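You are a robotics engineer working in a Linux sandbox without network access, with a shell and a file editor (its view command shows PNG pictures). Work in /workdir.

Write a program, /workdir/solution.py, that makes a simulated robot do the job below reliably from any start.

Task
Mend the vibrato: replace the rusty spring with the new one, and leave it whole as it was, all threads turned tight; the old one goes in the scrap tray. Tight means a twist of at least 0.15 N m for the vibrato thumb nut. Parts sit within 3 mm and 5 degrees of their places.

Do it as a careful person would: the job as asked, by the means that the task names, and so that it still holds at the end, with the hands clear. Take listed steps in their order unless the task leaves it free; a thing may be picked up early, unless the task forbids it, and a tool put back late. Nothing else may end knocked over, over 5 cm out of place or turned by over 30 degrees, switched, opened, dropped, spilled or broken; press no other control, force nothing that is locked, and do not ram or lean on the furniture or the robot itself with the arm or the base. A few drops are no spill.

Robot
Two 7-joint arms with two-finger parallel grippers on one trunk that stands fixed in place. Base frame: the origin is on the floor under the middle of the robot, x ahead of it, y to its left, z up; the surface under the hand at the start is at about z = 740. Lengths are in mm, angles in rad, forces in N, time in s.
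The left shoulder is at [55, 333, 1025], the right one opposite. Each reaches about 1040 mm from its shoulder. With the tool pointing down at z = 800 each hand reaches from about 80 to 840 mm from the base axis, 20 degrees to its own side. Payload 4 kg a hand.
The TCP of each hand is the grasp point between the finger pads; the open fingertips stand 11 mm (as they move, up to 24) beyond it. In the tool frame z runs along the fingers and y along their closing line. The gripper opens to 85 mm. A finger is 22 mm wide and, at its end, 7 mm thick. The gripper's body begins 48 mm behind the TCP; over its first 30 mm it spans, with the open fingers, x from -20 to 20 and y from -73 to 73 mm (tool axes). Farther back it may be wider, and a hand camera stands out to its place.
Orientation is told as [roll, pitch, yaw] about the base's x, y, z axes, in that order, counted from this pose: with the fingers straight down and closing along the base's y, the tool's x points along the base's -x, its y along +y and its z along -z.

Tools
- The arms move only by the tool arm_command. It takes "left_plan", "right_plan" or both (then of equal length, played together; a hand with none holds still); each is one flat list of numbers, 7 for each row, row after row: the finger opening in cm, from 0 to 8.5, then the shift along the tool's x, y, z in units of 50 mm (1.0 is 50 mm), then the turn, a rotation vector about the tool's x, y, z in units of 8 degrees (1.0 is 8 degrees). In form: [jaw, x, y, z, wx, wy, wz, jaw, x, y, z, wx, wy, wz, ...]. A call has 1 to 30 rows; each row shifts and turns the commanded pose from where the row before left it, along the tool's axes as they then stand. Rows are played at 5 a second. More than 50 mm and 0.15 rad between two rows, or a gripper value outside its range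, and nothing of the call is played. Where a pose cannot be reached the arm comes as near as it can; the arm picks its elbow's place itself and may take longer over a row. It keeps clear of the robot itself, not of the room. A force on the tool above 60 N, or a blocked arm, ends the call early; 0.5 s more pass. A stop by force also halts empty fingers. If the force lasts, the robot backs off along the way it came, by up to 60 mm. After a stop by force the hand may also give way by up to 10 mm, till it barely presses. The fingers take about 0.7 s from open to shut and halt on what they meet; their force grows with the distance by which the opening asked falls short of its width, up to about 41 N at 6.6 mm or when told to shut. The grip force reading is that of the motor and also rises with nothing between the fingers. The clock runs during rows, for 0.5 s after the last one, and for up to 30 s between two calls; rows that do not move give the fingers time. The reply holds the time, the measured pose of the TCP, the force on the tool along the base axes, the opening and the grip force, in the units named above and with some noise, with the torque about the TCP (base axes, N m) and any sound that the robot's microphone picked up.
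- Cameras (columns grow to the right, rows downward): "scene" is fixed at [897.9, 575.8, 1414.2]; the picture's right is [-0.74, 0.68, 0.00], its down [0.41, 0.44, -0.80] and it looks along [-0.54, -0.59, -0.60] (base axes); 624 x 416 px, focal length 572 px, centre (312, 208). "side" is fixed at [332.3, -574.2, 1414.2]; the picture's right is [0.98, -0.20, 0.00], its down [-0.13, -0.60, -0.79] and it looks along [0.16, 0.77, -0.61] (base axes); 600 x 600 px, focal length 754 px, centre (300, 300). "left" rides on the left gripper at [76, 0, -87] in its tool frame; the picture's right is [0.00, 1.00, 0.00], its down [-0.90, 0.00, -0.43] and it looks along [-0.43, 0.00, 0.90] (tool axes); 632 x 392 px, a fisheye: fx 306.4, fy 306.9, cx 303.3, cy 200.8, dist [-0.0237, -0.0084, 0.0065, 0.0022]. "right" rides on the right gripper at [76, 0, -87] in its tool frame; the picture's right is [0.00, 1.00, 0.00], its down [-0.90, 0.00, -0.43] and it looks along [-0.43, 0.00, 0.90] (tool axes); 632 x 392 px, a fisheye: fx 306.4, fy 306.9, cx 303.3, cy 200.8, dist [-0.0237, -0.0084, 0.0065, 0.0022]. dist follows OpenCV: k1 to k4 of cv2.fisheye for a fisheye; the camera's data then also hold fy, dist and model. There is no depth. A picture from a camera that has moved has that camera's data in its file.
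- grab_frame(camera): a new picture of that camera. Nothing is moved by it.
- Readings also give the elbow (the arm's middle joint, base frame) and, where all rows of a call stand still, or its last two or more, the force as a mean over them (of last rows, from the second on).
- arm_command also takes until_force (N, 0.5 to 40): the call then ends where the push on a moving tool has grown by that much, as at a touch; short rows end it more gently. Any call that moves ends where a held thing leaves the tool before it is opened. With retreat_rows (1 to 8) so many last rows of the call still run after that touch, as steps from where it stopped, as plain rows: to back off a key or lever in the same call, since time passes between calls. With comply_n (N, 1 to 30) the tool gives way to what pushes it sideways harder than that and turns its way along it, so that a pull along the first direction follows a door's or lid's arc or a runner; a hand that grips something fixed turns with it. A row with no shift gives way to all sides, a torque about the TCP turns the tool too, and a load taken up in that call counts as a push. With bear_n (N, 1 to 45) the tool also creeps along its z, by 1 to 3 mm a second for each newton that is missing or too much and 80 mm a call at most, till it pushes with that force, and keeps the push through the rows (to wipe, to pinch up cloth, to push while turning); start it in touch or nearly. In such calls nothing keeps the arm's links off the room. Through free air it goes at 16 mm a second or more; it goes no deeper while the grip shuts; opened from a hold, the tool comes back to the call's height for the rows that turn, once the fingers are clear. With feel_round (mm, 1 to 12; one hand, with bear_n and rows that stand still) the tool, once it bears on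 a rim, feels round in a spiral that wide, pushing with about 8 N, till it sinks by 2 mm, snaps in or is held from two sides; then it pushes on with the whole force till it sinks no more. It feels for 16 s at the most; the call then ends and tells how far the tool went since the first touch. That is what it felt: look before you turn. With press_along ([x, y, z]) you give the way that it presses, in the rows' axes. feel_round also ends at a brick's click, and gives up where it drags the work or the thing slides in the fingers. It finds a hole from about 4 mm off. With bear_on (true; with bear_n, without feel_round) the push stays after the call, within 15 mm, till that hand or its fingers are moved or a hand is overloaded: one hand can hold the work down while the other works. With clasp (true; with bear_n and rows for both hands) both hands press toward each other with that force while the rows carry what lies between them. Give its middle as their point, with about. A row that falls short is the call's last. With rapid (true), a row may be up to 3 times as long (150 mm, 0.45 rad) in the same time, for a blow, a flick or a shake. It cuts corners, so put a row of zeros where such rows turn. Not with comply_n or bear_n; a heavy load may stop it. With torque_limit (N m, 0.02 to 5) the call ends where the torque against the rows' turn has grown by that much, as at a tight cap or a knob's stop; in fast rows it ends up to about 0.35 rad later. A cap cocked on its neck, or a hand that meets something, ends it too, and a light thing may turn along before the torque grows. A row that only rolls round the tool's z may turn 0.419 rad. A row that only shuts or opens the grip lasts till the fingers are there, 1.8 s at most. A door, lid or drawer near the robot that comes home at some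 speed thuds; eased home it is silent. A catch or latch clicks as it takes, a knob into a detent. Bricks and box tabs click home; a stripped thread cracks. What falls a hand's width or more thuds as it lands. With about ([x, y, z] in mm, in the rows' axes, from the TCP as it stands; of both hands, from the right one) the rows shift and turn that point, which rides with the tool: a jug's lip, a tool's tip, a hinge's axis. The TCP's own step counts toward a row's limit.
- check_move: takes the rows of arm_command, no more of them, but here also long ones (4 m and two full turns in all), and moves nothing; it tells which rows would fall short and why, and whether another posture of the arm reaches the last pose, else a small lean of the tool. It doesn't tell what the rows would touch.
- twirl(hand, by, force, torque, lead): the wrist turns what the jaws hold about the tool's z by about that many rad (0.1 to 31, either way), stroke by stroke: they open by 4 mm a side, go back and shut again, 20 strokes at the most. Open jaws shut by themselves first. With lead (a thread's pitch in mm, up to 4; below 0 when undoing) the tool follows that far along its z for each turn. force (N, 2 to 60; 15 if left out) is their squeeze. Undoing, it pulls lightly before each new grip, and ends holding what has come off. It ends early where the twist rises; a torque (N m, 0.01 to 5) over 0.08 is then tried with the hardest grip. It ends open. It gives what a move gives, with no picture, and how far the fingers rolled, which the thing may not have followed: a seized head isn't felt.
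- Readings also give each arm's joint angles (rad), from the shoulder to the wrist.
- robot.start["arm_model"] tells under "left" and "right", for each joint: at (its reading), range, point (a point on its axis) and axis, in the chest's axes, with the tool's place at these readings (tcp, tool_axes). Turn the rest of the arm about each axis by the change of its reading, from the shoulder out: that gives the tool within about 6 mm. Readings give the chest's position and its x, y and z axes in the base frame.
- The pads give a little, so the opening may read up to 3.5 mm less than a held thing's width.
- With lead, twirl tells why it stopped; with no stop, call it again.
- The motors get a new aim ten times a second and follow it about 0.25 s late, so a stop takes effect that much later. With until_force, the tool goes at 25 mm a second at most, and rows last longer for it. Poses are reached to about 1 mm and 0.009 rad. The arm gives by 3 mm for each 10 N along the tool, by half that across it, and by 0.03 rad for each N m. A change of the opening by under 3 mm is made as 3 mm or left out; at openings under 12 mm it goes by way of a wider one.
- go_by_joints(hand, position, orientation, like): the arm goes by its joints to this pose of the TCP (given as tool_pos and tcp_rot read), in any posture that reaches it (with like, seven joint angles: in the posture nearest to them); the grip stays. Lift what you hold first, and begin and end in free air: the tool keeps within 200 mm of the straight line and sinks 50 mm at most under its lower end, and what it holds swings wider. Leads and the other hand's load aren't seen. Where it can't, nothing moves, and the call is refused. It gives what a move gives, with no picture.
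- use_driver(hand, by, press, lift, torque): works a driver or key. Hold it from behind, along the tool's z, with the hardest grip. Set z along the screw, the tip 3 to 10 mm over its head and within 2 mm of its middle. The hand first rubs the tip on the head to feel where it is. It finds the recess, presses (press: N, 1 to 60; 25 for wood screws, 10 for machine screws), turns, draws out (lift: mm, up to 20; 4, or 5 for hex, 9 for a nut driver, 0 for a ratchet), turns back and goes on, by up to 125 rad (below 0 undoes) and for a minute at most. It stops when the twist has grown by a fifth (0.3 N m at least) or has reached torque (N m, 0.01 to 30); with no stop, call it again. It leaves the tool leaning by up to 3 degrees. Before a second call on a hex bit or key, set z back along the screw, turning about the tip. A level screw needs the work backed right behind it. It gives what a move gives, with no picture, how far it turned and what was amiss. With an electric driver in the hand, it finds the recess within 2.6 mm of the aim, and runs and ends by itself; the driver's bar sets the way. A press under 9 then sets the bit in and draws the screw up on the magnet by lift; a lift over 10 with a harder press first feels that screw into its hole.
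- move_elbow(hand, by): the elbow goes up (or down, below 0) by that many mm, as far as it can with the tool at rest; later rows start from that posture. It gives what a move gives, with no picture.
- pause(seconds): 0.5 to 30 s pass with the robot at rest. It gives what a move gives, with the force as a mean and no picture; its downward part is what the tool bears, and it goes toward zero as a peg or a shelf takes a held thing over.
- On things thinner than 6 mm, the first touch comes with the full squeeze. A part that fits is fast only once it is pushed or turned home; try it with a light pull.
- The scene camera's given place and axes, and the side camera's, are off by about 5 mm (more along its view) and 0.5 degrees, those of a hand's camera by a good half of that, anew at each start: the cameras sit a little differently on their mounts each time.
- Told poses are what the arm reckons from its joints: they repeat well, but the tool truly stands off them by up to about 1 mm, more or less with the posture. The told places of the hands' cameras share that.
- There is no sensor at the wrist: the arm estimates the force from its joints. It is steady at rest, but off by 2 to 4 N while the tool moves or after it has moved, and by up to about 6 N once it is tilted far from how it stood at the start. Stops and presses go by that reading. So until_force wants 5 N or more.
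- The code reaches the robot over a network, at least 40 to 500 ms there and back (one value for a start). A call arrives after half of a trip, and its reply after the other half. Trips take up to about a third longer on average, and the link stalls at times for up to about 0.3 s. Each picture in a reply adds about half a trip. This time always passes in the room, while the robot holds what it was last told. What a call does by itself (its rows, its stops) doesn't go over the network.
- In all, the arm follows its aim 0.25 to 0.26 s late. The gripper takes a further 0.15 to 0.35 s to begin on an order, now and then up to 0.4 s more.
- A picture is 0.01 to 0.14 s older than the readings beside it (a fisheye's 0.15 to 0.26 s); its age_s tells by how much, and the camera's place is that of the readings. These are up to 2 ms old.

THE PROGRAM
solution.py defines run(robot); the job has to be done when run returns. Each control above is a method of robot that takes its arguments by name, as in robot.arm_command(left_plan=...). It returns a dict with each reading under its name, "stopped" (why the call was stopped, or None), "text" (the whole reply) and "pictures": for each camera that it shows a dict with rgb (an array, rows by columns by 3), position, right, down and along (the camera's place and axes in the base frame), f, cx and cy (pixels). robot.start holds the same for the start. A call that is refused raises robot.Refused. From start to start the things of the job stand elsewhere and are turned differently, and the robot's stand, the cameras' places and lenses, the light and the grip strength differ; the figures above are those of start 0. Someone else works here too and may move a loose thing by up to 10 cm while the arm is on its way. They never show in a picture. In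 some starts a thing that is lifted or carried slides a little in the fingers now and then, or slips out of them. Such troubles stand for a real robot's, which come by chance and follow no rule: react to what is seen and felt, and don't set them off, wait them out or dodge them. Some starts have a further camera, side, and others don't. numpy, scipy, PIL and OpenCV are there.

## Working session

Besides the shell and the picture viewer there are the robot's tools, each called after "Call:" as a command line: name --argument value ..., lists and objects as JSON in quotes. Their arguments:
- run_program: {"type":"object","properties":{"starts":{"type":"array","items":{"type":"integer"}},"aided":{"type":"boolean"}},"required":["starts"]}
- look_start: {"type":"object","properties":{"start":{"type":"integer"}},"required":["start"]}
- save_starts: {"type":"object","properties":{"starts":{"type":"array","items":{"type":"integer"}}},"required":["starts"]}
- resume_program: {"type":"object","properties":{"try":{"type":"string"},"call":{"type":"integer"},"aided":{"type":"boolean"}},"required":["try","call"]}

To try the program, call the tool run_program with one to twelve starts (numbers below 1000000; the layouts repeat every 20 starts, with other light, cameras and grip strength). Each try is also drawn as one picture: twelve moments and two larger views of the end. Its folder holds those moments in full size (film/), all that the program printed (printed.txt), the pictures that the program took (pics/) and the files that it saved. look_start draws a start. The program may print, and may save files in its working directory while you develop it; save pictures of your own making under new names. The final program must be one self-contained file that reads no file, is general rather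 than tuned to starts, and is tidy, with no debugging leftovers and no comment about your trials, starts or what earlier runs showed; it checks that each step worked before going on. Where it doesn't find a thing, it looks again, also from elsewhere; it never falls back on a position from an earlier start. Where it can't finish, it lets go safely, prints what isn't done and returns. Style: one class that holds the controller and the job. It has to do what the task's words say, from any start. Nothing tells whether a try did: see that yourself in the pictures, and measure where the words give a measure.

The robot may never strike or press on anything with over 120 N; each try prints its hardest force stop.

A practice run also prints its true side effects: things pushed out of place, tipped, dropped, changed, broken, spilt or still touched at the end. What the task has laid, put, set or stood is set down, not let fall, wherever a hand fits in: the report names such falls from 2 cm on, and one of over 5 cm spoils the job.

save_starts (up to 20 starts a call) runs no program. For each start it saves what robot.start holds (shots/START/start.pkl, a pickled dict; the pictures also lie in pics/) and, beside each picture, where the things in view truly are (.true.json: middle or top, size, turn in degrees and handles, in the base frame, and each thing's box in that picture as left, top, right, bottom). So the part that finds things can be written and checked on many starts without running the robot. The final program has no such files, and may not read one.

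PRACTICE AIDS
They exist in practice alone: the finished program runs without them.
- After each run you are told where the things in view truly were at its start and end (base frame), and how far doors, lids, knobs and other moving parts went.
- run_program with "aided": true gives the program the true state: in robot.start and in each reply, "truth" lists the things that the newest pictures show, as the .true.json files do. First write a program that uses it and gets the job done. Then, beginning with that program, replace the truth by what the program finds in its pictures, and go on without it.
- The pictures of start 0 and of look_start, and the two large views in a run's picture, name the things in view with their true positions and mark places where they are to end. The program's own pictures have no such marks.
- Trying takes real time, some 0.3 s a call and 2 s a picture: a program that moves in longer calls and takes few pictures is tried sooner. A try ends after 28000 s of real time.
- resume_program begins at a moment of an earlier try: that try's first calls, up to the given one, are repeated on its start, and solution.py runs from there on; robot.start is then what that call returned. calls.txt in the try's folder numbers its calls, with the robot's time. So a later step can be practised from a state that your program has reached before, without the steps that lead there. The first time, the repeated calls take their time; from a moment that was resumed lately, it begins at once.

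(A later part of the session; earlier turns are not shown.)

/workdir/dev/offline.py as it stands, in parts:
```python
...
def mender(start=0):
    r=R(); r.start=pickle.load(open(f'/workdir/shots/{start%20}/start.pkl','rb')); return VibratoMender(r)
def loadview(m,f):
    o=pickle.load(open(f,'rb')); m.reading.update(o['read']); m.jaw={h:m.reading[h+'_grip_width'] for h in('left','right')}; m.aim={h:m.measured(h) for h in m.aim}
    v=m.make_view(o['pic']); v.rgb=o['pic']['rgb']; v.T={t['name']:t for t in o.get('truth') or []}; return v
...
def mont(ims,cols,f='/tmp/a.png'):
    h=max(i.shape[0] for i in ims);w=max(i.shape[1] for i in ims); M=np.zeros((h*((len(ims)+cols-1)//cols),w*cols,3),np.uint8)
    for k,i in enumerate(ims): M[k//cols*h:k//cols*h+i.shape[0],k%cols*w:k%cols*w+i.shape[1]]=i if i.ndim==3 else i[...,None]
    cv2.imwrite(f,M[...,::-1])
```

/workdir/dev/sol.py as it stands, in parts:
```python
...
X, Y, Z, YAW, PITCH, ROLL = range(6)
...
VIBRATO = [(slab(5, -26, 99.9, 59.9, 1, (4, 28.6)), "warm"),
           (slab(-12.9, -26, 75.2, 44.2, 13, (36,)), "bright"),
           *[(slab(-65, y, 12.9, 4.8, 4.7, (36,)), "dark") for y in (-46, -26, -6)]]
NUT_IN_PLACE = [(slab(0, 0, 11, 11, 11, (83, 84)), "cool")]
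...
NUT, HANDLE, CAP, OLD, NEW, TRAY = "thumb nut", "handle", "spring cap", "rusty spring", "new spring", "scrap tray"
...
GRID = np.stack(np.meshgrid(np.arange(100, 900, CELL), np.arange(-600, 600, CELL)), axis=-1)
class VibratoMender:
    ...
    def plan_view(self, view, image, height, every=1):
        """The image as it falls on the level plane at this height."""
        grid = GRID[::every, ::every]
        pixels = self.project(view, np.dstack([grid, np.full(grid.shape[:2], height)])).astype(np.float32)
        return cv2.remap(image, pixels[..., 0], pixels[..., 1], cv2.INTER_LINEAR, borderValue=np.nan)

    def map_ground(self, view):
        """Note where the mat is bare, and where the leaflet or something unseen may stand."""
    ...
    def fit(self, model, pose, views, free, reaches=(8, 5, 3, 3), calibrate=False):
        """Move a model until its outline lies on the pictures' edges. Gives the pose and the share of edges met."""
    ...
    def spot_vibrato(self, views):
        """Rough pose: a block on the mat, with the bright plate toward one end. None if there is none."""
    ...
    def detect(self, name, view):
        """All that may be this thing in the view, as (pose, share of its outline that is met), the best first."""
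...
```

```bash
cd /workdir; sed -n 680,1100p dev/sol.py; cat dev/offline.py
```

```text
        yaw = last[YAW] if name == HANDLE else self.aim["right"][YAW]
        middle = shifted(last, THINGS[name].grip)
        lookouts = [(middle, yaw, 125), (middle, yaw + QUARTER, 190), (middle, yaw - QUARTER, 190)]
        lookouts += [(shifted(self.site, x, y), self.site[YAW] + turn, 200)
                     for turn in (0, QUARTER, -QUARTER) for x, y in ((-150, 60), (-150, -140), (30, -140), (60, 90), (-330, 0))]
        mistaken = []
        for spot, yaw, height in lookouts:
            for closer in range(3):
                view = self.look_at(spot, yaw, height)
                found = [(pose, share) for pose, share in self.detect(name, view)
                         if all(apart(pose, other) > 10 for other in mistaken)]
                if not found:
                    break
                pose, share = max(found, key=lambda fit: fit[1] - apart(fit[0], spot) / 600)
                overhead = closer > 0 or height < 150 and apart(shifted(pose, THINGS[name].grip), spot) < 40
                if overhead and share > 0.55:
                    self.loose[name] = self.which_side_up(pose, view) if name == NUT else pose
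                    return self.loose[name]
                if overhead and closer > 0:
                    mistaken.append(pose)
                spot, yaw, height = shifted(pose, THINGS[name].grip), pose[YAW] if name == HANDLE else yaw, 125
        raise RuntimeError(f"the {name} is nowhere to be seen")

    def which_side_up(self, pose, view):
        """A standing nut that shows its hole is upside down."""
        if pose[PITCH] == 0:
            hole, face = (np.round(self.project(view, to_base(pose, slab(0, 0, r, r, r, (6,))))).astype(int)
                          for r in (1.5, 7))
            hole, face = (np.median(view.light[np.clip(p[:, 1], 0, len(view.light) - 1), p[:, 0]]) for p in (hole, face))
            if hole < 0.7 * face:
                return make_pose(pose[:3], pose[YAW], np.pi)
        return pose

    # ------------------------------------------------- picking and placing

    def grasp_pose(self, name, pose, yaw, tilt, room):
        """The hand's pose for a grasp whose lowest finger corner stays within this much under the part's middle."""
        sine, cosine = abs(np.sin(tilt)), np.cos(tilt)
        depth = np.clip((room - 11 * sine) / cosine, min(1, room), 4)
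        aside = max(0.0, 11 - (room - depth * cosine) / sine) * np.sign(tilt) if sine > 0.05 else 0.0
        at = make_pose(to_base(pose, (THINGS[name].grip, 0, 0)), yaw, tilt)
        return shifted(at, -aside, 0, finger_reach(THINGS[name].width) - depth)

    def ways_to_hold(self, name, pose):
        """Yaws of the hand that suit the part as it lies, each with the part's pitch and yaw as the hand sees them."""
        if name == HANDLE:
            return [(pose[YAW], pose[PITCH], 0.0), (pose[YAW] + np.pi, -pose[PITCH], np.pi)]
        if abs(np.sin(pose[PITCH])) < 0.1:
            return [(self.site[YAW] + k * np.pi / 12, pose[PITCH], 0.0) for k in range(24)]
        ways = [(pose[YAW] + turn, wrap(pose[PITCH] * np.cos(turn), np.pi), 0.0) for turn in (0, np.pi)]
        ways = [(yaw, abs(pitch) if abs(pitch) > 1.2 else pitch, 0.0) for yaw, pitch, _ in ways]
        if name == NUT and self.nut_axis is not None:
            ways = [(yaw, pitch * np.sign(self.nut_axis @ (np.cos(yaw), np.sin(yaw), 0)), 0.0) for yaw, pitch, _ in ways]
        return ways + [(pose[YAW] + turn, pose[PITCH], -turn) for turn in (QUARTER, -QUARTER)]

    def plan_grasp(self, name, pose):
        """The grasp with room for the fingers that leaves the part most nearly upright in the hand."""
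        thing, boxes = THINGS[name], self.obstacles(but=name)
        middle = to_base(pose, (thing.grip, 0, 0))
        room = middle[Z] - max(self.support(middle), middle[Z] - max(thing.width, thing.height) / 2) - 1
        if abs(np.sin(pose[PITCH])) < 0.5:
            room = min(room, thing.height / 2 - 1)
        plans = []
        for yaw, pitch, turn in self.ways_to_hold(name, pose):
            crosswise = abs(np.sin(turn)) > 0.5
            width = thing.height if crosswise else thing.width
            tilts = {0.0} if turn else {0.0, np.clip(pitch, -0.4, MAX_TILT), 0.4}
            for tilt, depth, spare in product(tilts, {room, min(room, 1), min(room, 3 - thing.height / 4)}, (14, 8)):
                hand = self.grasp_pose(name, pose, yaw, tilt, depth if name != HANDLE else room)
                if not self.reachable(hand):
                    continue
                gap = min(self.gap(to_base(raised(hand, lift), hand_points(width + spare)), boxes) for lift in (0, 20))
                lean = 0.0 if name == OLD and not tilt else abs(wrap(pitch - tilt)) + abs(turn)
                cost = (12 * lean + 4 * (lean > 0.05) - min(gap, 6) + (room - depth) / 4 + (14 - spare) / 3
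                        + 0.6 * abs(self.unwound(hand)[YAW] - self.aim["right"][YAW]))
                if gap > 1 and (abs(np.sin(pitch)) < 0.5 or depth > 0):
                    plans.append(SimpleNamespace(cost=cost, hand=hand, jaw=width + spare, width=width,
                                                 yaw=turn, pitch=wrap(pitch - tilt)))
        for plan in sorted(plans, key=lambda plan: plan.cost)[:12]:
            if plan.hand[PITCH] == 0 or self.arm_can_reach(plan.hand):
                return plan
        raise RuntimeError(f"there is no room to grasp the {name}")

    def arm_can_reach(self, goal):
        start, goal = self.aim["right"], self.unwound(goal)
        over = make_pose((*goal[:2], max(start[Z], goal[Z] + 80)), goal[YAW], goal[PITCH])
        rows = self.rows(start, over, self.jaw["right"], 45)
        if len(rows) > 25:
            way = over - start
            frames = [start + way * i / 25 for i in range(26)]
            rows = [[self.jaw["right"] / 10, *((b - a)[:3] @ axes(a) @ TOOL_AXES / 50),
                     *(Rotation.from_matrix((axes(a) @ TOOL_AXES).T @ axes(b) @ TOOL_AXES).as_rotvec() / np.radians(8))]
                    for a, b in zip(frames, frames[1:])]
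        rows += self.rows(over, goal, self.jaw["right"], 45)[:5]
        reply = self.robot.check_move(right_plan=[float(value) for row in rows for value in row])
        return "short" not in reply["text"]

    def close_on(self, name, pose, width=None, yaw=0.0, pitch=0.0):
        """Shut the fingers on a part that is believed to have this pose. Tells whether they found it."""
        width = THINGS[name].width if width is None else width
        self.move(jaw=width - 8, loaded=True)
        if abs(self.reading["right_grip_width"] - width) > 2.5:
            self.move(jaw=width + 16, loaded=True)
            return False
        offset = to_own(self.measured(), pose[:3]) * (1, 0, 1)
        self.held = SimpleNamespace(name=name, width=width, offset=offset, yaw=yaw, pitch=pitch)
        self.loose.pop(name, None)
        return True

    def let_go(self):
        name, pose = self.held.name, self.held_pose(self.measured())
        jaw, self.held = self.held.width + 13, None
        self.move(jaw=jaw, loaded=True, wait=1)
        return name, pose

    def pick_up(self, name):
        """One try at a loose part: find it, look again from close by, grasp it and lift it."""
        pose = self.find(name)
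        plan = self.plan_grasp(name, pose)
        self.travel(raised(plan.hand, THINGS[name].height / 2 + 22), plan.jaw)
        view = self.look()
        near, share = self.fit_resting(name, self.model(name, view), pose, view)
        if share < 0.45 or apart(near, pose) > 5:
            raise InterruptedError(f"the {name} is not where it was a moment ago")
        hand = self.unwound(plan.hand)
        hand[:2] += (shifted(near, THINGS[name].grip) - shifted(pose, THINGS[name].grip))[:2]
        hand[YAW] += wrap(near[YAW] - pose[YAW])
        self.move_fully(raised(hand, THINGS[name].height / 2 + 10))
        touch = self.lower(hand, step=2.5, expected=hand[Z] + 0.5)
        if (touch is not None and touch > hand[Z] + 3) or not self.close_on(name, near, plan.width, plan.yaw, plan.pitch):
            self.move(raised(self.aim["right"], 40))
            raise InterruptedError(f"the fingers missed the {name}")
        self.move_fully(raised(self.aim["right"], 12), step=6)

    def fetch(self, name):
        """Take a loose part so that it sits upright in the hand, standing it up first if need be."""
        for _ in range(6):
            self.pick_up(name)
            if name == OLD or (abs(self.held.pitch) < 0.12 and not self.held.yaw):
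                return
            self.park()
        raise RuntimeError(f"the {name} would not stand up")

    def free_spot(self, held):
        """A pose of the hand at which this part rests on bare mat, as nearly upright as the wrist allows."""
        goal = 0.0 if abs(held.pitch) < 1.2 else np.copysign(QUARTER, held.pitch)
        tilt = 0.0 if abs(held.pitch) < 0.12 or held.yaw else np.clip(goal - held.pitch, -MAX_TILT, MAX_TILT)
        part = to_base(make_pose(held.offset, held.yaw, held.pitch), self.body(held.name))
        fingers = hand_points(held.width + 14)
        room = CELL * cv2.distanceTransform(self.bare_mat.astype(np.uint8), cv2.DIST_L2, 5)
        spots = GRID[::4, ::4][room[::4, ::4] > 22]
        boxes, here = self.obstacles(but=held.name, margin=22), self.aim["right"]
        options = []
        for yaw in self.site[YAW] + QUARTER * np.arange(4):
            level = make_pose((0, 0, 0), yaw, tilt)
            lowest = min(to_base(level, part)[:, Z].min(), to_base(level, fingers)[:, Z].min())
            shift = to_base(level, held.offset + (THINGS[held.name].grip * np.cos(held.yaw), 0, 0))
            spin = abs(self.unwound(make_pose(here[:3], yaw, tilt))[YAW] - here[YAW])
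            spin += 2 * abs(wrap(yaw + held.yaw - self.site[YAW])) if held.name == HANDLE else 0
            options += [(apart(spot, here) + 40 * spin, make_pose((*(spot - shift[:2]), self.site[Z] - lowest), yaw, tilt))
                        for spot in spots]
        asked = 0
        for _, hand in sorted(options, key=lambda option: option[0]):
            if room[self.cells(to_base(hand, part))].min() < 10 or not self.reachable(raised(hand, 90)):
                continue
            if self.gap(to_base(raised(hand, 1.5), np.vstack([fingers, part])), boxes) < 7:
                continue
            if not tilt:
                return hand
            asked += 1
            if asked % 15 == 1 and self.arm_can_reach(hand):
                return hand
        raise RuntimeError(f"there is no free place for the {held.name}")

    def set_down(self, hand):
        """Lower the held part until it touches, near this pose of the hand, and let go."""
        self.travel(raised(hand, 12))
        hand = self.unwound(hand)
        touch = self.lower(raised(hand, -18), step=2, expected=hand[Z] + 0.5)
        if touch is None or touch > hand[Z] + 9:
            self.move(raised(hand, 40))
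            self.bare_mat[np.linalg.norm(GRID - hand[:2], axis=-1) < 30] = False
            raise InterruptedError("there is something in the way")
        name, self.loose[name] = self.let_go()
        self.nut_axis = axes(self.loose[name])[:, 2] if name == NUT and abs(self.loose[name][PITCH]) > 1.2 else None
        self.move_fully(raised(self.aim["right"], 35))

    def park(self):
        self.set_down(self.free_spot(self.held))

    def scrap(self):
        """Set the rusty spring down in the middle of the tray."""
        tray = self.find(TRAY)
        part = to_base(self.held_pose(np.zeros(6)), self.body(OLD))
        hands = []
        for yaw in tray[YAW] + QUARTER * np.arange(4):
            level = make_pose((0, 0, 0), yaw, self.aim["right"][PITCH])
            hand = make_pose(tray[:3] - to_base(level, self.held.offset), yaw, level[PITCH])
            hand[Z] = tray[Z] - TRAY_RIM / 2 + TRAY_FLOOR - to_base(level, part)[:, Z].min()
            gap = self.gap(to_base(raised(hand, 1), hand_points(38)), self.obstacles())
            if self.reachable(raised(hand, 40)):
                hands.append((min(gap, 8) - abs(self.unwound(hand)[YAW] - self.aim["right"][YAW]), hand))
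        if not hands:
            raise RuntimeError("the tray is out of reach")
        hand = max(hands, key=lambda option: option[0])[1]
        self.travel(raised(hand, TRAY_RIM + 5))
        view = self.look()
        near, share = self.fit_resting(TRAY, self.model(TRAY, view), tray, view)
        if share < 0.45 or apart(near, tray) > 6:
            raise InterruptedError("the tray is not where it was a moment ago")
        self.set_down(hand)
        self.check_scrapped()

    def check_scrapped(self):
        tray, spring = self.find(TRAY), None
        view = self.look()
        for pose, _ in self.detect(OLD, view):
            if (np.abs(to_own(tray, pose[:3]))[:2] < (45, 33)).all():
                spring = self.loose[OLD] = pose
        if spring is None and (np.abs(to_own(tray, self.find(OLD)[:3]))[:2] > (45, 33)).any():
            raise InterruptedError("the rusty spring is not in the tray")

    # ------------------------------------------------------- the left hand

    def left_hand_away(self):
        if self.rest is not None:
            self.move(raised(self.aim["left"], -8), hand="left")
            self.move(self.aim["left"] + np.r_[axes(self.rest) @ (45, 0, 0), 0, 0, 0], hand="left")
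            self.move(self.aim["left"] + np.r_[axes(self.rest) @ (40, 0, 120), 0, 0, 0], hand="left")
            self.rest = None
        elif self.site is None:
            self.move(make_pose(LEFT_STANDBY, self.aim["left"][YAW]), 0, hand="left")
            self.reading.update(self.robot.go_by_joints(hand="left", position=list(LEFT_STANDBY),
                                                        orientation=[0, 0, QUARTER], like=LEFT_POSTURE))
            self.aim["left"] = self.measured("left")

    def set_rest(self):
        """Bring the shut left fingers just under the tail of the handle."""
        self.left_hand_away()
        rest = shifted(shifted(self.site, 137, 0, THINGS[HANDLE].level - 1.5, pitch=REST_PITCH), 11, 0, 10)
        rest[YAW] = self.aim["left"][YAW] + wrap(rest[YAW] - self.aim["left"][YAW])
        for back, up in ((70, 110), (40, -10), (0, -10)):
            self.move_fully(rest + np.r_[axes(self.site) @ (back, 0, up), 0, 0, 0], 0, hand="left")
        self.rest = self.site.copy()
        self.move(rest, hand="left", step=2.5, wait=1)

    # ------------------------------------------------------ work at the stud

    def hand_for(self, name, yaw=None):
        """The hand's pose when it grasps a part on the stud."""
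        yaw = self.site[YAW] if yaw is None else yaw
        return self.unwound(self.grasp_pose(name, self.on_stud(name), yaw, 0.0, THINGS[name].height / 2 - 1))

    def stroke_yaw(self, sense):
        """The yaw over the stud from which the wrist can make a whole stroke in this sense."""
        hand = make_pose(self.site[:3], self.aim["right"][YAW])
        return hand[YAW] - sense * STROKE / 2 - self.wrist_angle(hand)

    def hover_over_stud(self, hand_pose, jaw=None):
        """Hover over the pose that hand_pose() gives until the vibrato is seen to stand still."""
        for _ in range(5):
            hand = hand_pose()
            lowest = to_base(hand, self.right_hand_points(self.jaw["right"] if jaw is None else jaw))[:, Z].min()
            self.travel(raised(hand, self.site[Z] + STUD_TOP + 14 - lowest), jaw)
            if self.check_vibrato() < 2.5:
                return self.unwound(hand_pose())
        raise RuntimeError("the vibrato does not stand still")

    def take_off(self, name):
        hand = self.hover_over_stud(lambda: self.hand_for(name), THINGS[name].width + 14)
        touch = self.lower(hand, step=4, expected=hand[Z] + 0.5)
        if (touch is not None and touch > hand[Z] + 3) or not self.close_on(name, self.on_stud(name)):
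            self.move(raised(hand, 50))
            self.loose[name] = self.on_stud(name)
            self.stack.remove(name)
            raise InterruptedError(f"the {name} is not on the stud")
        self.stack.remove(name)
        self.lift_off_stud(hand)

    def lift_off_stud(self, hand):
        try:
            clear = STUD_TOP + 7 - THINGS[self.held.name].level
            self.move_fully(raised(hand, clear), step=4)
        except InterruptedError:
            for name in self.loose:
                if name != TRAY and apart(self.loose[name], self.site) < 4:
                    self.stack.append(name)
            self.loose = {name: pose for name, pose in self.loose.items() if name not in self.stack}
            raise

    def nut_is_free(self, hand):
        """Pull lightly: a nut that is still on its thread does not follow."""
        before = self.measured()[Z]
        self.move(raised(hand, 2.5), wait=2, loaded=True)
        if self.measured()[Z] - before > 1.4:
            for _ in range(2):
                if self.move(raised(hand, 9), step=1.5, until_force=TOUCH, loaded=True):
                    return True
        self.move(hand, loaded=True)
        return False

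    def turn_nut(self, hand, sense):
        """One stroke with the nut in the fingers, following its thread. Gives the hand's new pose."""
        end = hand + (0, 0, sense * PITCH_OF_THREAD * STROKE / (2 * np.pi), sense * STROKE, 0, 0)
        self.move_fully(end, loaded=True)
        return end

    def grasp_nut_anew(self, hand, sense):
        """Let go, turn back by a stroke and grasp again. Gives the hand's new pose."""
        self.let_go()
        hand = hand - (0, 0, 0, sense * STROKE, 0, 0)
        self.move_fully(hand)
        if not self.close_on(NUT, raised(hand, 4 - finger_reach(THINGS[NUT].width))):
            raise InterruptedError("the nut is not between the fingers")
        return hand

    def unscrew(self):
        hand = self.hover_over_stud(lambda: self.hand_for(NUT, self.stroke_yaw(1)), THINGS[NUT].width + 14)
        hand = raised(hand, min(self.thread_strokes * 0.75, 6))
        self.lower(hand, step=4, expected=hand[Z] + 0.5)
        if not self.close_on(NUT, raised(hand, 4 - finger_reach(THINGS[NUT].width))):
            self.move(raised(hand, 50))
            self.loose[NUT] = self.on_stud(NUT)
            self.stack.remove(NUT)
            raise InterruptedError("the nut is not on the stud")
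        for _ in range(16):
            hand = self.turn_nut(hand, 1)
            self.thread_strokes += 1
            if self.nut_is_free(hand):
                self.stack.remove(NUT)
                return
            hand = self.grasp_nut_anew(hand, 1)
        raise RuntimeError("the nut does not come off")

    def check_grasp(self):
        """Look at the part in the fingers; set it down again if it has slid or sits off the middle."""
        name, view = self.held.name, self.look()
        pose = self.held_pose(self.measured())
        seen, share = self.fit_resting(name, self.model(name, view), pose, view, (10, 6, 3, 3))
        slide = to_own(pose, seen[:3])[X]
        if share > 0.5 and (abs(slide) > 1.5 or abs(self.held.offset[X] + THINGS[name].grip + slide) > 2):
            self.park()
            raise InterruptedError(f"the {name} has slid in the fingers")

    def seat_pose(self, yaw):
        """The hand's pose when the part that it holds is home on the stud."""
        home = self.on_stud(self.held.name)
        home[YAW] = yaw
        return shifted(home, *-self.held.offset)

    def put_on(self):
        """Slip the held part over the stud, feeling round for the hole if it does not sink."""
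        self.check_grasp()
        home = self.hover_over_stud(lambda: self.seat_pose(self.site[YAW]))
        entry = STUD_TOP - THINGS[self.held.name].level + 3
        for x, y in ((0, 0), (1.3, 0), (-1.3, 0), (0, 1.3), (0, -1.3)):
            hand = shifted(home, x, y)
            self.move_fully(raised(hand, entry), step=4)
            touch = self.lower(raised(hand, -4), expected=hand[Z])
            if touch is None or touch < hand[Z] + 1.8:
                self.stack.append(self.let_go()[0])
                self.move_fully(raised(hand, entry + 8))
                return
            if touch < hand[Z] + entry - 8:
                entry = min(entry, touch - hand[Z] + 3)
        self.lift_off_stud(home)
        self.park()
        raise InterruptedError("the part would not go home")

    def start_nut(self):
        """Set the nut on the stud and turn it until it has taken the thread. Gives the hand's pose."""
        self.check_grasp()
        home = self.hover_over_stud(lambda: self.seat_pose(self.stroke_yaw(-1)))
        entry = STUD_TOP - THINGS[NUT].level
        for x, y in ((0, 0), (0, 0), (1.2, 0), (-1.2, 0)):
            hand = shifted(home, x, y)
            self.move_fully(raised(hand, entry + 5), step=4)
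            touch = self.lower(raised(hand, entry - 6), step=1.0, expected=hand[Z] + entry - 1)
            if touch is None:
                break
            hand[Z] = touch - 1
            hand = self.turn_nut(hand, -1)
            if not self.nut_is_free(hand):
                self.stack.append(NUT)
                return hand
        self.move_fully(raised(self.aim["right"], 12))
        self.park()
        raise InterruptedError("the nut would not take the thread")

    def screw_on(self):
        hand = self.start_nut()
        hand[:2] = self.site[:2]
        for _ in range(self.thread_strokes - 5):
            hand = self.turn_nut(self.grasp_nut_anew(hand, -1), -1)
        self.let_go()
        self.move(raised(hand, 30))

    def tighten(self):
        """Turn the nut until the twist is reached and it turns no further, then make sure that it is down."""
        hand = self.hover_over_stud(lambda: self.hand_for(NUT, self.stroke_yaw(-1)), THINGS[NUT].width + 12)
        self.lower(raised(hand, 1.5), step=4)
        for _ in range(8):
            self.reading.update(self.robot.twirl(hand="right", by=12.0, force=20, lead=PITCH_OF_THREAD, torque=TWIST))
            self.aim["right"], self.jaw["right"] = self.measured(), self.reading["right_grip_width"]
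            tight = "torque asked for" in (self.reading["stopped"] or "")
            if tight and abs(self.reading["fingers rolled"]) < 0.15:
                break
        else:
            raise RuntimeError("the nut does not come tight")
        self.move_fully(make_pose(raised(self.aim["right"], 30)[:3], self.aim["right"][YAW]))
        proud = self.measure_nut_top() - self.site[Z] - THINGS[NUT].level - THINGS[NUT].height
        if proud > 2:
            raise RuntimeError(f"the nut is tight but stands {proud:.0f} mm too high")

    # ------------------------------------------------------------- the job

    def keep_place_for_handle(self):
        """The handle needs the longest place, so its place is chosen before anything is laid down."""
        offset = to_own(self.hand_for(HANDLE), self.on_stud(HANDLE)[:3])
        held = SimpleNamespace(name=HANDLE, width=THINGS[HANDLE].width, offset=offset, yaw=0.0, pitch=0.0)
        self.lane = shifted(self.free_spot(held), *offset)
import sys,pickle,glob,time,numpy as np,cv2
sys.path.insert(0,'/workdir/dev')
import sol
from sol import *
np.set_printoptions(precision=2,suppress=True,linewidth=170)
class R: pass
def mender(start=0):
    r=R(); r.start=pickle.load(open(f'/workdir/shots/{start%20}/start.pkl','rb')); return VibratoMender(r)
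def loadview(m,f):
    o=pickle.load(open(f,'rb')); m.reading.update(o['read']); m.jaw={h:m.reading[h+'_grip_width'] for h in('left','right')}; m.aim={h:m.measured(h) for h in m.aim}
    v=m.make_view(o['pic']); v.rgb=o['pic']['rgb']; v.T={t['name']:t for t in o.get('truth') or []}; return v
def draw(m,v,items,s=2,feature=None):
    im=v.rgb.copy() if feature is None else np.dstack([np.nan_to_num(v.features[feature]*2.5,nan=c) for c in(0,0,90)]).astype(np.uint8)
    im[v.hidden]=im[v.hidden]*.6+np.array([0,0,90])*.4
    im=cv2.resize(im,None,fx=s,fy=s,interpolation=cv2.INTER_CUBIC)
    for pieces,pose in items:
        for p in pieces:
            for u in m.project(v,to_base(pose,outline(p,pose,v.eye)[0])): cv2.circle(im,(int((u[0]+.5)*s),int((u[1]+.5)*s)),1,(255,0,255),-1)
    return im
def mont(ims,cols,f='/tmp/a.png'):
    h=max(i.shape[0] for i in ims);w=max(i.shape[1] for i in ims); M=np.zeros((h*((len(ims)+cols-1)//cols),w*cols,3),np.uint8)
    for k,i in enumerate(ims): M[k//cols*h:k//cols*h+i.shape[0],k%cols*w:k%cols*w+i.shape[1]]=i if i.ndim==3 else i[...,None]
    cv2.imwrite(f,M[...,::-1])
```

```bash
cd /workdir; sed -n 1100,1170p dev/sol.py; cat dev/base.py | head -120; ls runs/009_start21 runs/005_start0 runs/007_start0
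```

```text
        self.lane = shifted(self.free_spot(held), *offset)

    def get_hold_of(self, name):
        if self.held:
            return
        if name not in self.stack:
            self.fetch(name)
        elif name == NUT:
            self.unscrew()
        else:
            self.take_off(name)

    def bring(self, name, deliver):
        self.get_hold_of(name)
        deliver()

    def insist(self, step, *arguments):
        """Take a step, and take it again whenever something comes between."""
        for _ in range(8):
            try:
                return step(*arguments)
            except InterruptedError as trouble:
                print(f"Trying again: {trouble}.")
        raise RuntimeError("too many tries went wrong")

    def prepare(self):
        self.take_stock()
        self.hover_over_stud(lambda: self.hand_for(NUT), 36)
        self.set_rest()

    def withdraw(self):
        """Put down whatever is still held and take both hands clear."""
        try:
            if self.held and self.held.name not in self.stack:
                self.insist(lambda: self.held and self.park())
        except RuntimeError as trouble:
            print(f"Could not lay the part aside: {trouble}.")
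        if self.held:
            self.let_go()
        if self.site is not None:
            self.move(raised(self.aim["right"], max(0, self.site[Z] + 170 - self.aim["right"][Z])))
            self.left_hand_away()

    def run(self):
        steps = [("find the vibrato", self.find_vibrato),
                 ("take stock and support the handle", self.prepare),
                 ("take off the thumb nut", self.bring, NUT, self.park),
                 ("take off the handle", self.bring, HANDLE, self.park),
                 ("take off the spring cap", self.bring, CAP, self.park),
                 ("put the rusty spring in the scrap tray", self.bring, OLD, self.scrap),
                 ("put on the new spring", self.bring, NEW, self.put_on),
                 ("put the spring cap back", self.bring, CAP, self.put_on),
                 ("put the handle back", self.bring, HANDLE, self.put_on),
                 ("screw the thumb nut on", self.bring, NUT, self.screw_on),
                 ("tighten the thumb nut", self.tighten)]
        try:
            while steps:
                self.insist(*steps[0][1:])
                steps.pop(0)
            print("The vibrato is mended.")
        except (RuntimeError, self.robot.Refused) as trouble:
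            print(f"Stopped: {trouble}. Not done: {'; '.join(step[0] for step in steps)}.")
        self.withdraw()


def run(robot):
    VibratoMender(robot).run()
import numpy as np, cv2, pickle, time
from scipy.spatial.transform import Rotation as Rot
R0=np.diag([-1.,1,-1])
def ori(roll=0,pitch=0,yaw=0): return Rot.from_euler('xyz',[roll,pitch,yaw]).as_matrix()@R0
D=np.radians
def Rz(a): return Rot.from_euler('z',a).as_matrix()
def ext(w): return 57.15*np.sqrt(1-(0.656-(85-w)/114.3)**2)-33.1
class B:
    def __init__(s,robot):
        s.r=robot; s.last=dict(robot.start); s.jaw={h:s.last[h+'_grip_width'] for h in('left','right')}; s.n=0; s.truth={}
        s.note(robot.start); s.cmd={h:s.pose(h) for h in('left','right')}
    def note(s,o):
        s.last.update(o)
        for t in o.get('truth',[]) or []:
            s.truth[t['name']]=t
        return o
    def pose(s,h): return np.array(s.last[h+'_tool_pos'],float), ori(*s.last[h+'_tcp_rot'])
    def rows(s,h,p1,R1,step=45,ang=0.14,spin=None):
        p,R=s.cmd[h]; p1=np.array(p1,float)
        d=p1-p
        if spin is not None:
            w=np.array([0,0,-spin]); R1=R@Rot.from_rotvec(w).as_matrix(); ang=ang if np.linalg.norm(d)>10 or ang!=.14 else .4
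        else: w=Rot.from_matrix(R.T@R1).as_rotvec()
        n=max(1,int(np.ceil(max(np.linalg.norm(d)/step,np.linalg.norm(w)/ang))))
        out=[]
        for i in range(n):
            Ri=R@Rot.from_rotvec(w*i/n).as_matrix()
            out.append([min(s.jaw[h],85)/10,*(Ri.T@d/n/50),*(w/n/D(8))])
        s.cmd[h]=(p1,R1)
        return out
    def still(s,h,n=1): return [[min(s.jaw[h],85)/10,0,0,0,0,0,0]]*n
    def play(s,h,rows,**k):
        for i in range(0,len(rows),30):
            o=s.note(s.r.arm_command(**{h+'_plan':[float(x) for r in rows[i:i+30] for x in r]},**k))
            if o['stopped']: break
        return o
    def go(s,h,p1=None,R1=None,jaw=None,step=45,ang=.14,still=0,spin=None,**k):
        p,R=s.cmd[h]
        if R1 is None: R1=R
        if p1 is None: p1=p
        p1=np.array(p1,float)
        if jaw is not None: s.jaw[h]=jaw
        o=s.play(h,s.rows(h,p1,R1,step,ang,spin)+s.still(h,still),**k)
        if o['stopped']:
            if spin is not None: s.cmd[h]=s.pose(h)
            else:
                u=(p1-p)/np.linalg.norm(p1-p); s.cmd[h]=(p+u*((s.pose(h)[0]-p)@u),R1)
        else:
            e=s.pose(h)[0]-s.cmd[h][0]
            if np.linalg.norm(e)>4: print('SHORT',e,o['text'][-400:]); s.cmd[h]=(s.pose(h)[0],s.cmd[h][1])
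            elif np.linalg.norm(o[h+'_wrist_force'])<2.5: s.cmd[h]=(s.cmd[h][0]+np.sign(e)*np.maximum(abs(e)-.5,0),s.cmd[h][1])
        s.show(h,'go',o,p1); return o
    def z(s,h,z,**k): return s.go(h,[*s.cmd[h][0][:2],z],**k)
    def grip(s,h,jaw,n=1):
        s.jaw[h]=jaw; o=s.play(h,s.still(h,n)); s.show(h,'grip',o); return o
    def show(s,h,tag,o,aim=None):
        print(tag,h[0],'t',o['clock'],o[h+'_tool_pos'],'' if aim is None else np.round(aim,1),o[h+'_tcp_rot'],'F',o[h+'_wrist_force'],'M',o[h+'_moment'],'w',o[h+'_grip_width'],o[h+'_gripper_force'],'q7',o[h+'_joint angles'][6],(o['stopped'] or '')[:90],[(k,v) for k,v in o.items() if not any(k.startswith(a) for a in('left','right','chest','clock','text','stopped','pictures','truth'))])
    def snap(s,cam,name):
        o=s.note(s.r.grab_frame(camera=cam)); p=o['pictures'][cam]
        pickle.dump(dict(pic=p,truth=o.get('truth'),read={k:v for k,v in s.last.items() if k not in('pictures','truth','arm_model')}),open(name+'.pkl','wb'))
        return p
    def tell(s,*names):
        for n in names:
            t=s.truth[n]; print('    TRUTH',n,t['centre'],t['yaw'],t['tilt'],t['foot_top_z'])
    def camgo(s,h,target,dist,R,**k):
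        along=R@np.array([-.43,0,.903]); c=np.array(target)-along*dist
        return s.go(h,c-R@np.array([76,0,-87.]),R,**k)
runs/005_start0:
c0.pkl
c1.pkl
c2.pkl
c3.pkl
c4.pkl
calls.txt
e0.pkl
e1.pkl
film
film.png
h0.pkl
h1.pkl
h2.pkl
h3.pkl
h4.pkl
h5.pkl
l0.pkl
l1.pkl
l2.pkl
l3.pkl
l4.pkl
l5.pkl
l6.pkl
m0.pkl
m1.pkl
n0.pkl
n6.pkl
n7.pkl
n8.pkl
o0.pkl
o1.pkl
o2.pkl
o3.pkl
o4.pkl
pics
printed.txt
s0.pkl
solution.py
v0.pkl
v1.pkl
v2.pkl
v3.pkl

runs/007_start0:
calls.txt
film
film.png
p0.pkl
p1.pkl
p2.pkl
p3.pkl
p4.pkl
p5.pkl
p6.pkl
pics
printed.txt
q0.pkl
q1.pkl
q2.pkl
q3.pkl
q4.pkl
q5.pkl
q6.pkl
r2.pkl
r3.pkl
r4.pkl
r5.pkl
r6.pkl
s0.pkl
s1.pkl
solution.py
t2.pkl
t3.pkl
t4.pkl
t5.pkl
u0.pkl
u1.pkl
u2.pkl
w0.pkl

runs/009_start21:
calls.txt
film
film.png
p0.pkl
p1.pkl
p2.pkl
p3.pkl
pics
printed.txt
q0a.pkl
q0b.pkl
q0c.pkl
q1a.pkl
q1b.pkl
q1c.pkl
q2a.pkl
q2b.pkl
q2c.pkl
r0.pkl
solution.py
t0.pkl
v0.pkl
v1.pkl
v2.pkl
v3.pkl
v4.pkl
```

View /workdir/start0/pics/000_scene.png

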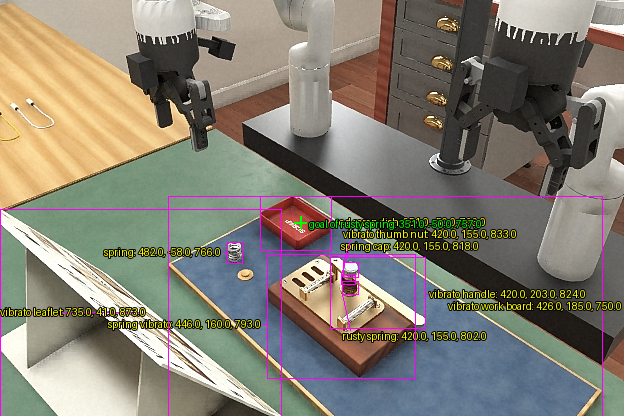

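```bash
cd /workdir/dev; cat > t1.py <<'E'
from offline import *
for s in (21,23,24,25,27,30,31,32,34,38,39):
    m=mender(s); vs=[loadview(m,f'/workdir/runs/009_start{s}/v{i}.pkl') for i in range(4)]
    t=time.time(); r=m.spot_vibrato(vs); t1=time.time()-t
    T=vs[0].T; nut=np.array(T['vibrato thumb nut']['centre'])
    m.site,share=m.fit(VIBRATO+NUT_IN_PLACE,r,vs,(X,Y,Z,YAW),(12,8,5,3,3),calibrate=True)
    print(s,'rough',r[:2]-nut[:2],'fit',m.site[:3]-nut+(0,0,80),np.degrees(m.site[3]).round(2),round(share,2),m.mount[:3],np.degrees(m.mount[3:]),round(t1,2),round(time.time()-t,2))
print(T.keys()); print(T['spring'])
E
python t1.py
```

```text
21 rough [ 2. -1.] fit [ 1.07  0.65 -0.98] 89.29 0.89 [ 0.11 -2.35 -1.31] [-0.1  -0.14  0.7 ] 0.79 0.91
23 rough [2. 3.] fit [0.32 1.95 3.86] 89.63 0.91 [0.79 1.05 0.73] [ 0.18 -0.02 -0.11] 0.73 0.84
24 rough [ 0. -1.] fit [-0.46 -1.35  3.01] 90.68 0.92 [-1.51  2.33  1.94] [-0.14  0.07 -0.83] 0.74 0.85
25 rough [ 2. -1.] fit [ 0.36  0.98 -2.8 ] 91.11 0.89 [-1.32 -1.9  -0.59] [-0.23  0.39 -0.9 ] 0.75 0.86
27 rough [0. 1.] fit [ 0.99 -0.47 -1.92] 91.09 0.89 [-1.81 -0.64 -0.24] [ 0.11  0.77 -0.84] 0.74 0.85
30 rough [ 2. -3.] fit [ 0.06 -0.96 -1.47] 90.31 0.92 [-1.37  1.36  0.2 ] [-0.27  0.03 -0.29] 0.73 0.84
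31 rough [ 0. -1.] fit [-0.99  0.91 -6.05] 89.82 0.91 [-3.03 -1.26 -0.72] [0.26 0.13 0.13] 0.72 0.83
32 rough [ 0. -1.] fit [ 0.71 -1.4   5.28] 90.45 0.92 [-0.09  4.9   1.7 ] [ 0.28  0.22 -0.47] 0.74 0.86
34 rough [-2.  3.] fit [-0.26  0.58 -1.12] 90.11 0.9 [ 0.39 -1.94 -1.71] [ 0.23  0.34 -0.26] 0.77 0.88
38 rough [-2.  3.] fit [-1.15  1.23 -2.31] 90.16 0.89 [ 0.95 -1.52 -0.7 ] [0.   0.04 0.12] 0.76 0.87
39 rough [ 0. -1.] fit [-1.25 -1.01 -5.09] 90.07 0.91 [-1.77 -0.77  1.26] [-0.1   0.43  0.18] 0.76 0.88
dict_keys(['spring', 'spring cap', 'vibrato handle', 'vibrato thumb nut', 'rusty spring', 'scrap tray', 'spring vibrato', 'vibrato work board', 'red scrap dish', 'vibrato leaflet', 'flannel'])
{'name': 'spring', 'centre': [663.0, 18.0, 766.0], 'size': [24.0, 24.0, 26.0], 'yaw': -123.0, 'tilt': 0, 'foot_top_z': [753.0, 779.0]}
```

```bash
cd /workdir/dev; cat >> offline.py <<'E'
def stock(s,extra=('v4',)):
    d=f'/workdir/runs/009_start{s}' if s else '/workdir/runs/005_start0'
    m=mender(s); vs=[loadview(m,f'{d}/v{i}.pkl') for i in range(4)]
    r=m.spot_vibrato(vs)
    m.site,share=m.fit(VIBRATO+NUT_IN_PLACE,r,vs,(X,Y,Z,YAW),(12,8,5,3,3),calibrate=True)
    level=753.
    m.mount[:3]+=(0,0,level-m.site[Z])@vs[0].axes; m.site[Z]=level
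    m.site,share=m.fit(VIBRATO+NUT_IN_PLACE,m.site,vs,(X,Y,YAW),(3,3),calibrate=True)
    if s: vs+=[loadview(m,f'{d}/{e}.pkl') for e in extra]
    mat = np.any([m.plan_view(view, view.features["mat"], level) > 50 for view in vs], axis=0)
    mat = cv2.morphologyEx(mat.astype(np.uint8), cv2.MORPH_OPEN, np.ones((5, 5), np.uint8))
    _, labels, stats, _ = cv2.connectedComponentsWithStats(mat)
    mat = GRID[labels == 1 + stats[1:, cv2.CC_STAT_AREA].argmax()]
    centre, size, angle = cv2.minAreaRect(mat.astype(np.float32))
    m.board = (*centre, np.radians(angle), size[0] / 2 + 4, size[1] / 2 + 4, level)
    for v in vs: m.map_ground(v)
    m.share=share; m.dir=d
    return m,vs
E
cat > t2.py <<'E'
from offline import *
ims=[]
for s in (21,23,24,25,27,30,31,32,34,38,39):
    m,vs=stock(s); T=vs[0].T; nut=np.array(T['vibrato thumb nut']['centre'])
    print(s,'fit',m.site[:3]-nut+(0,0,80),np.degrees(m.site[3]).round(2),round(m.share,2),m.mount[:3],np.degrees(m.mount[3:]),'board',np.array(m.board[:2])-nut[:2],np.array(m.board[2:5]))
    for name,tn in ((TRAY,'scrap tray'),(NEW,'spring')):
        for i,v in enumerate(vs):
            t=time.time(); f=m.detect(name,v)
            if f: print('   ',name,i,[( (p[:3]-T[tn]['centre']).round(1).tolist(),np.degrees(p[3:5]).round().tolist(),round(sh,2)) for p,sh in f],T[tn]['yaw'],T[tn]['tilt'],round(time.time()-t,2))
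    im=np.dstack([m.bare_mat*200,m.low_ground*100,(m.wall_distance<0)*255]).astype(np.uint8); ims.append(cv2.resize(im,None,fx=.6,fy=.6))
mont(ims,6)
E
python t2.py
```

```text
21 fit [1.07 0.65 0.  ] 89.3 0.89 [ 0.11 -1.91 -2.18] [-0.09 -0.14  0.68] board [ 8.69 31.15] [  1.56 305.78 147.71]Traceback (most recent call last):
  File "/workdir/dev/t2.py", line 9, in <module>
    if f: print('   ',name,i,[( (p[:3]-T[tn]['centre']).round(1).tolist(),np.degrees(p[3:5]).round().tolist(),round(sh,2)) for p,sh in f],T[tn]['yaw'],T[tn]['tilt'],round(time.time()-t,2))
                                       ~~~~~^^^^^^^^^^
KeyError: 'centre'
```

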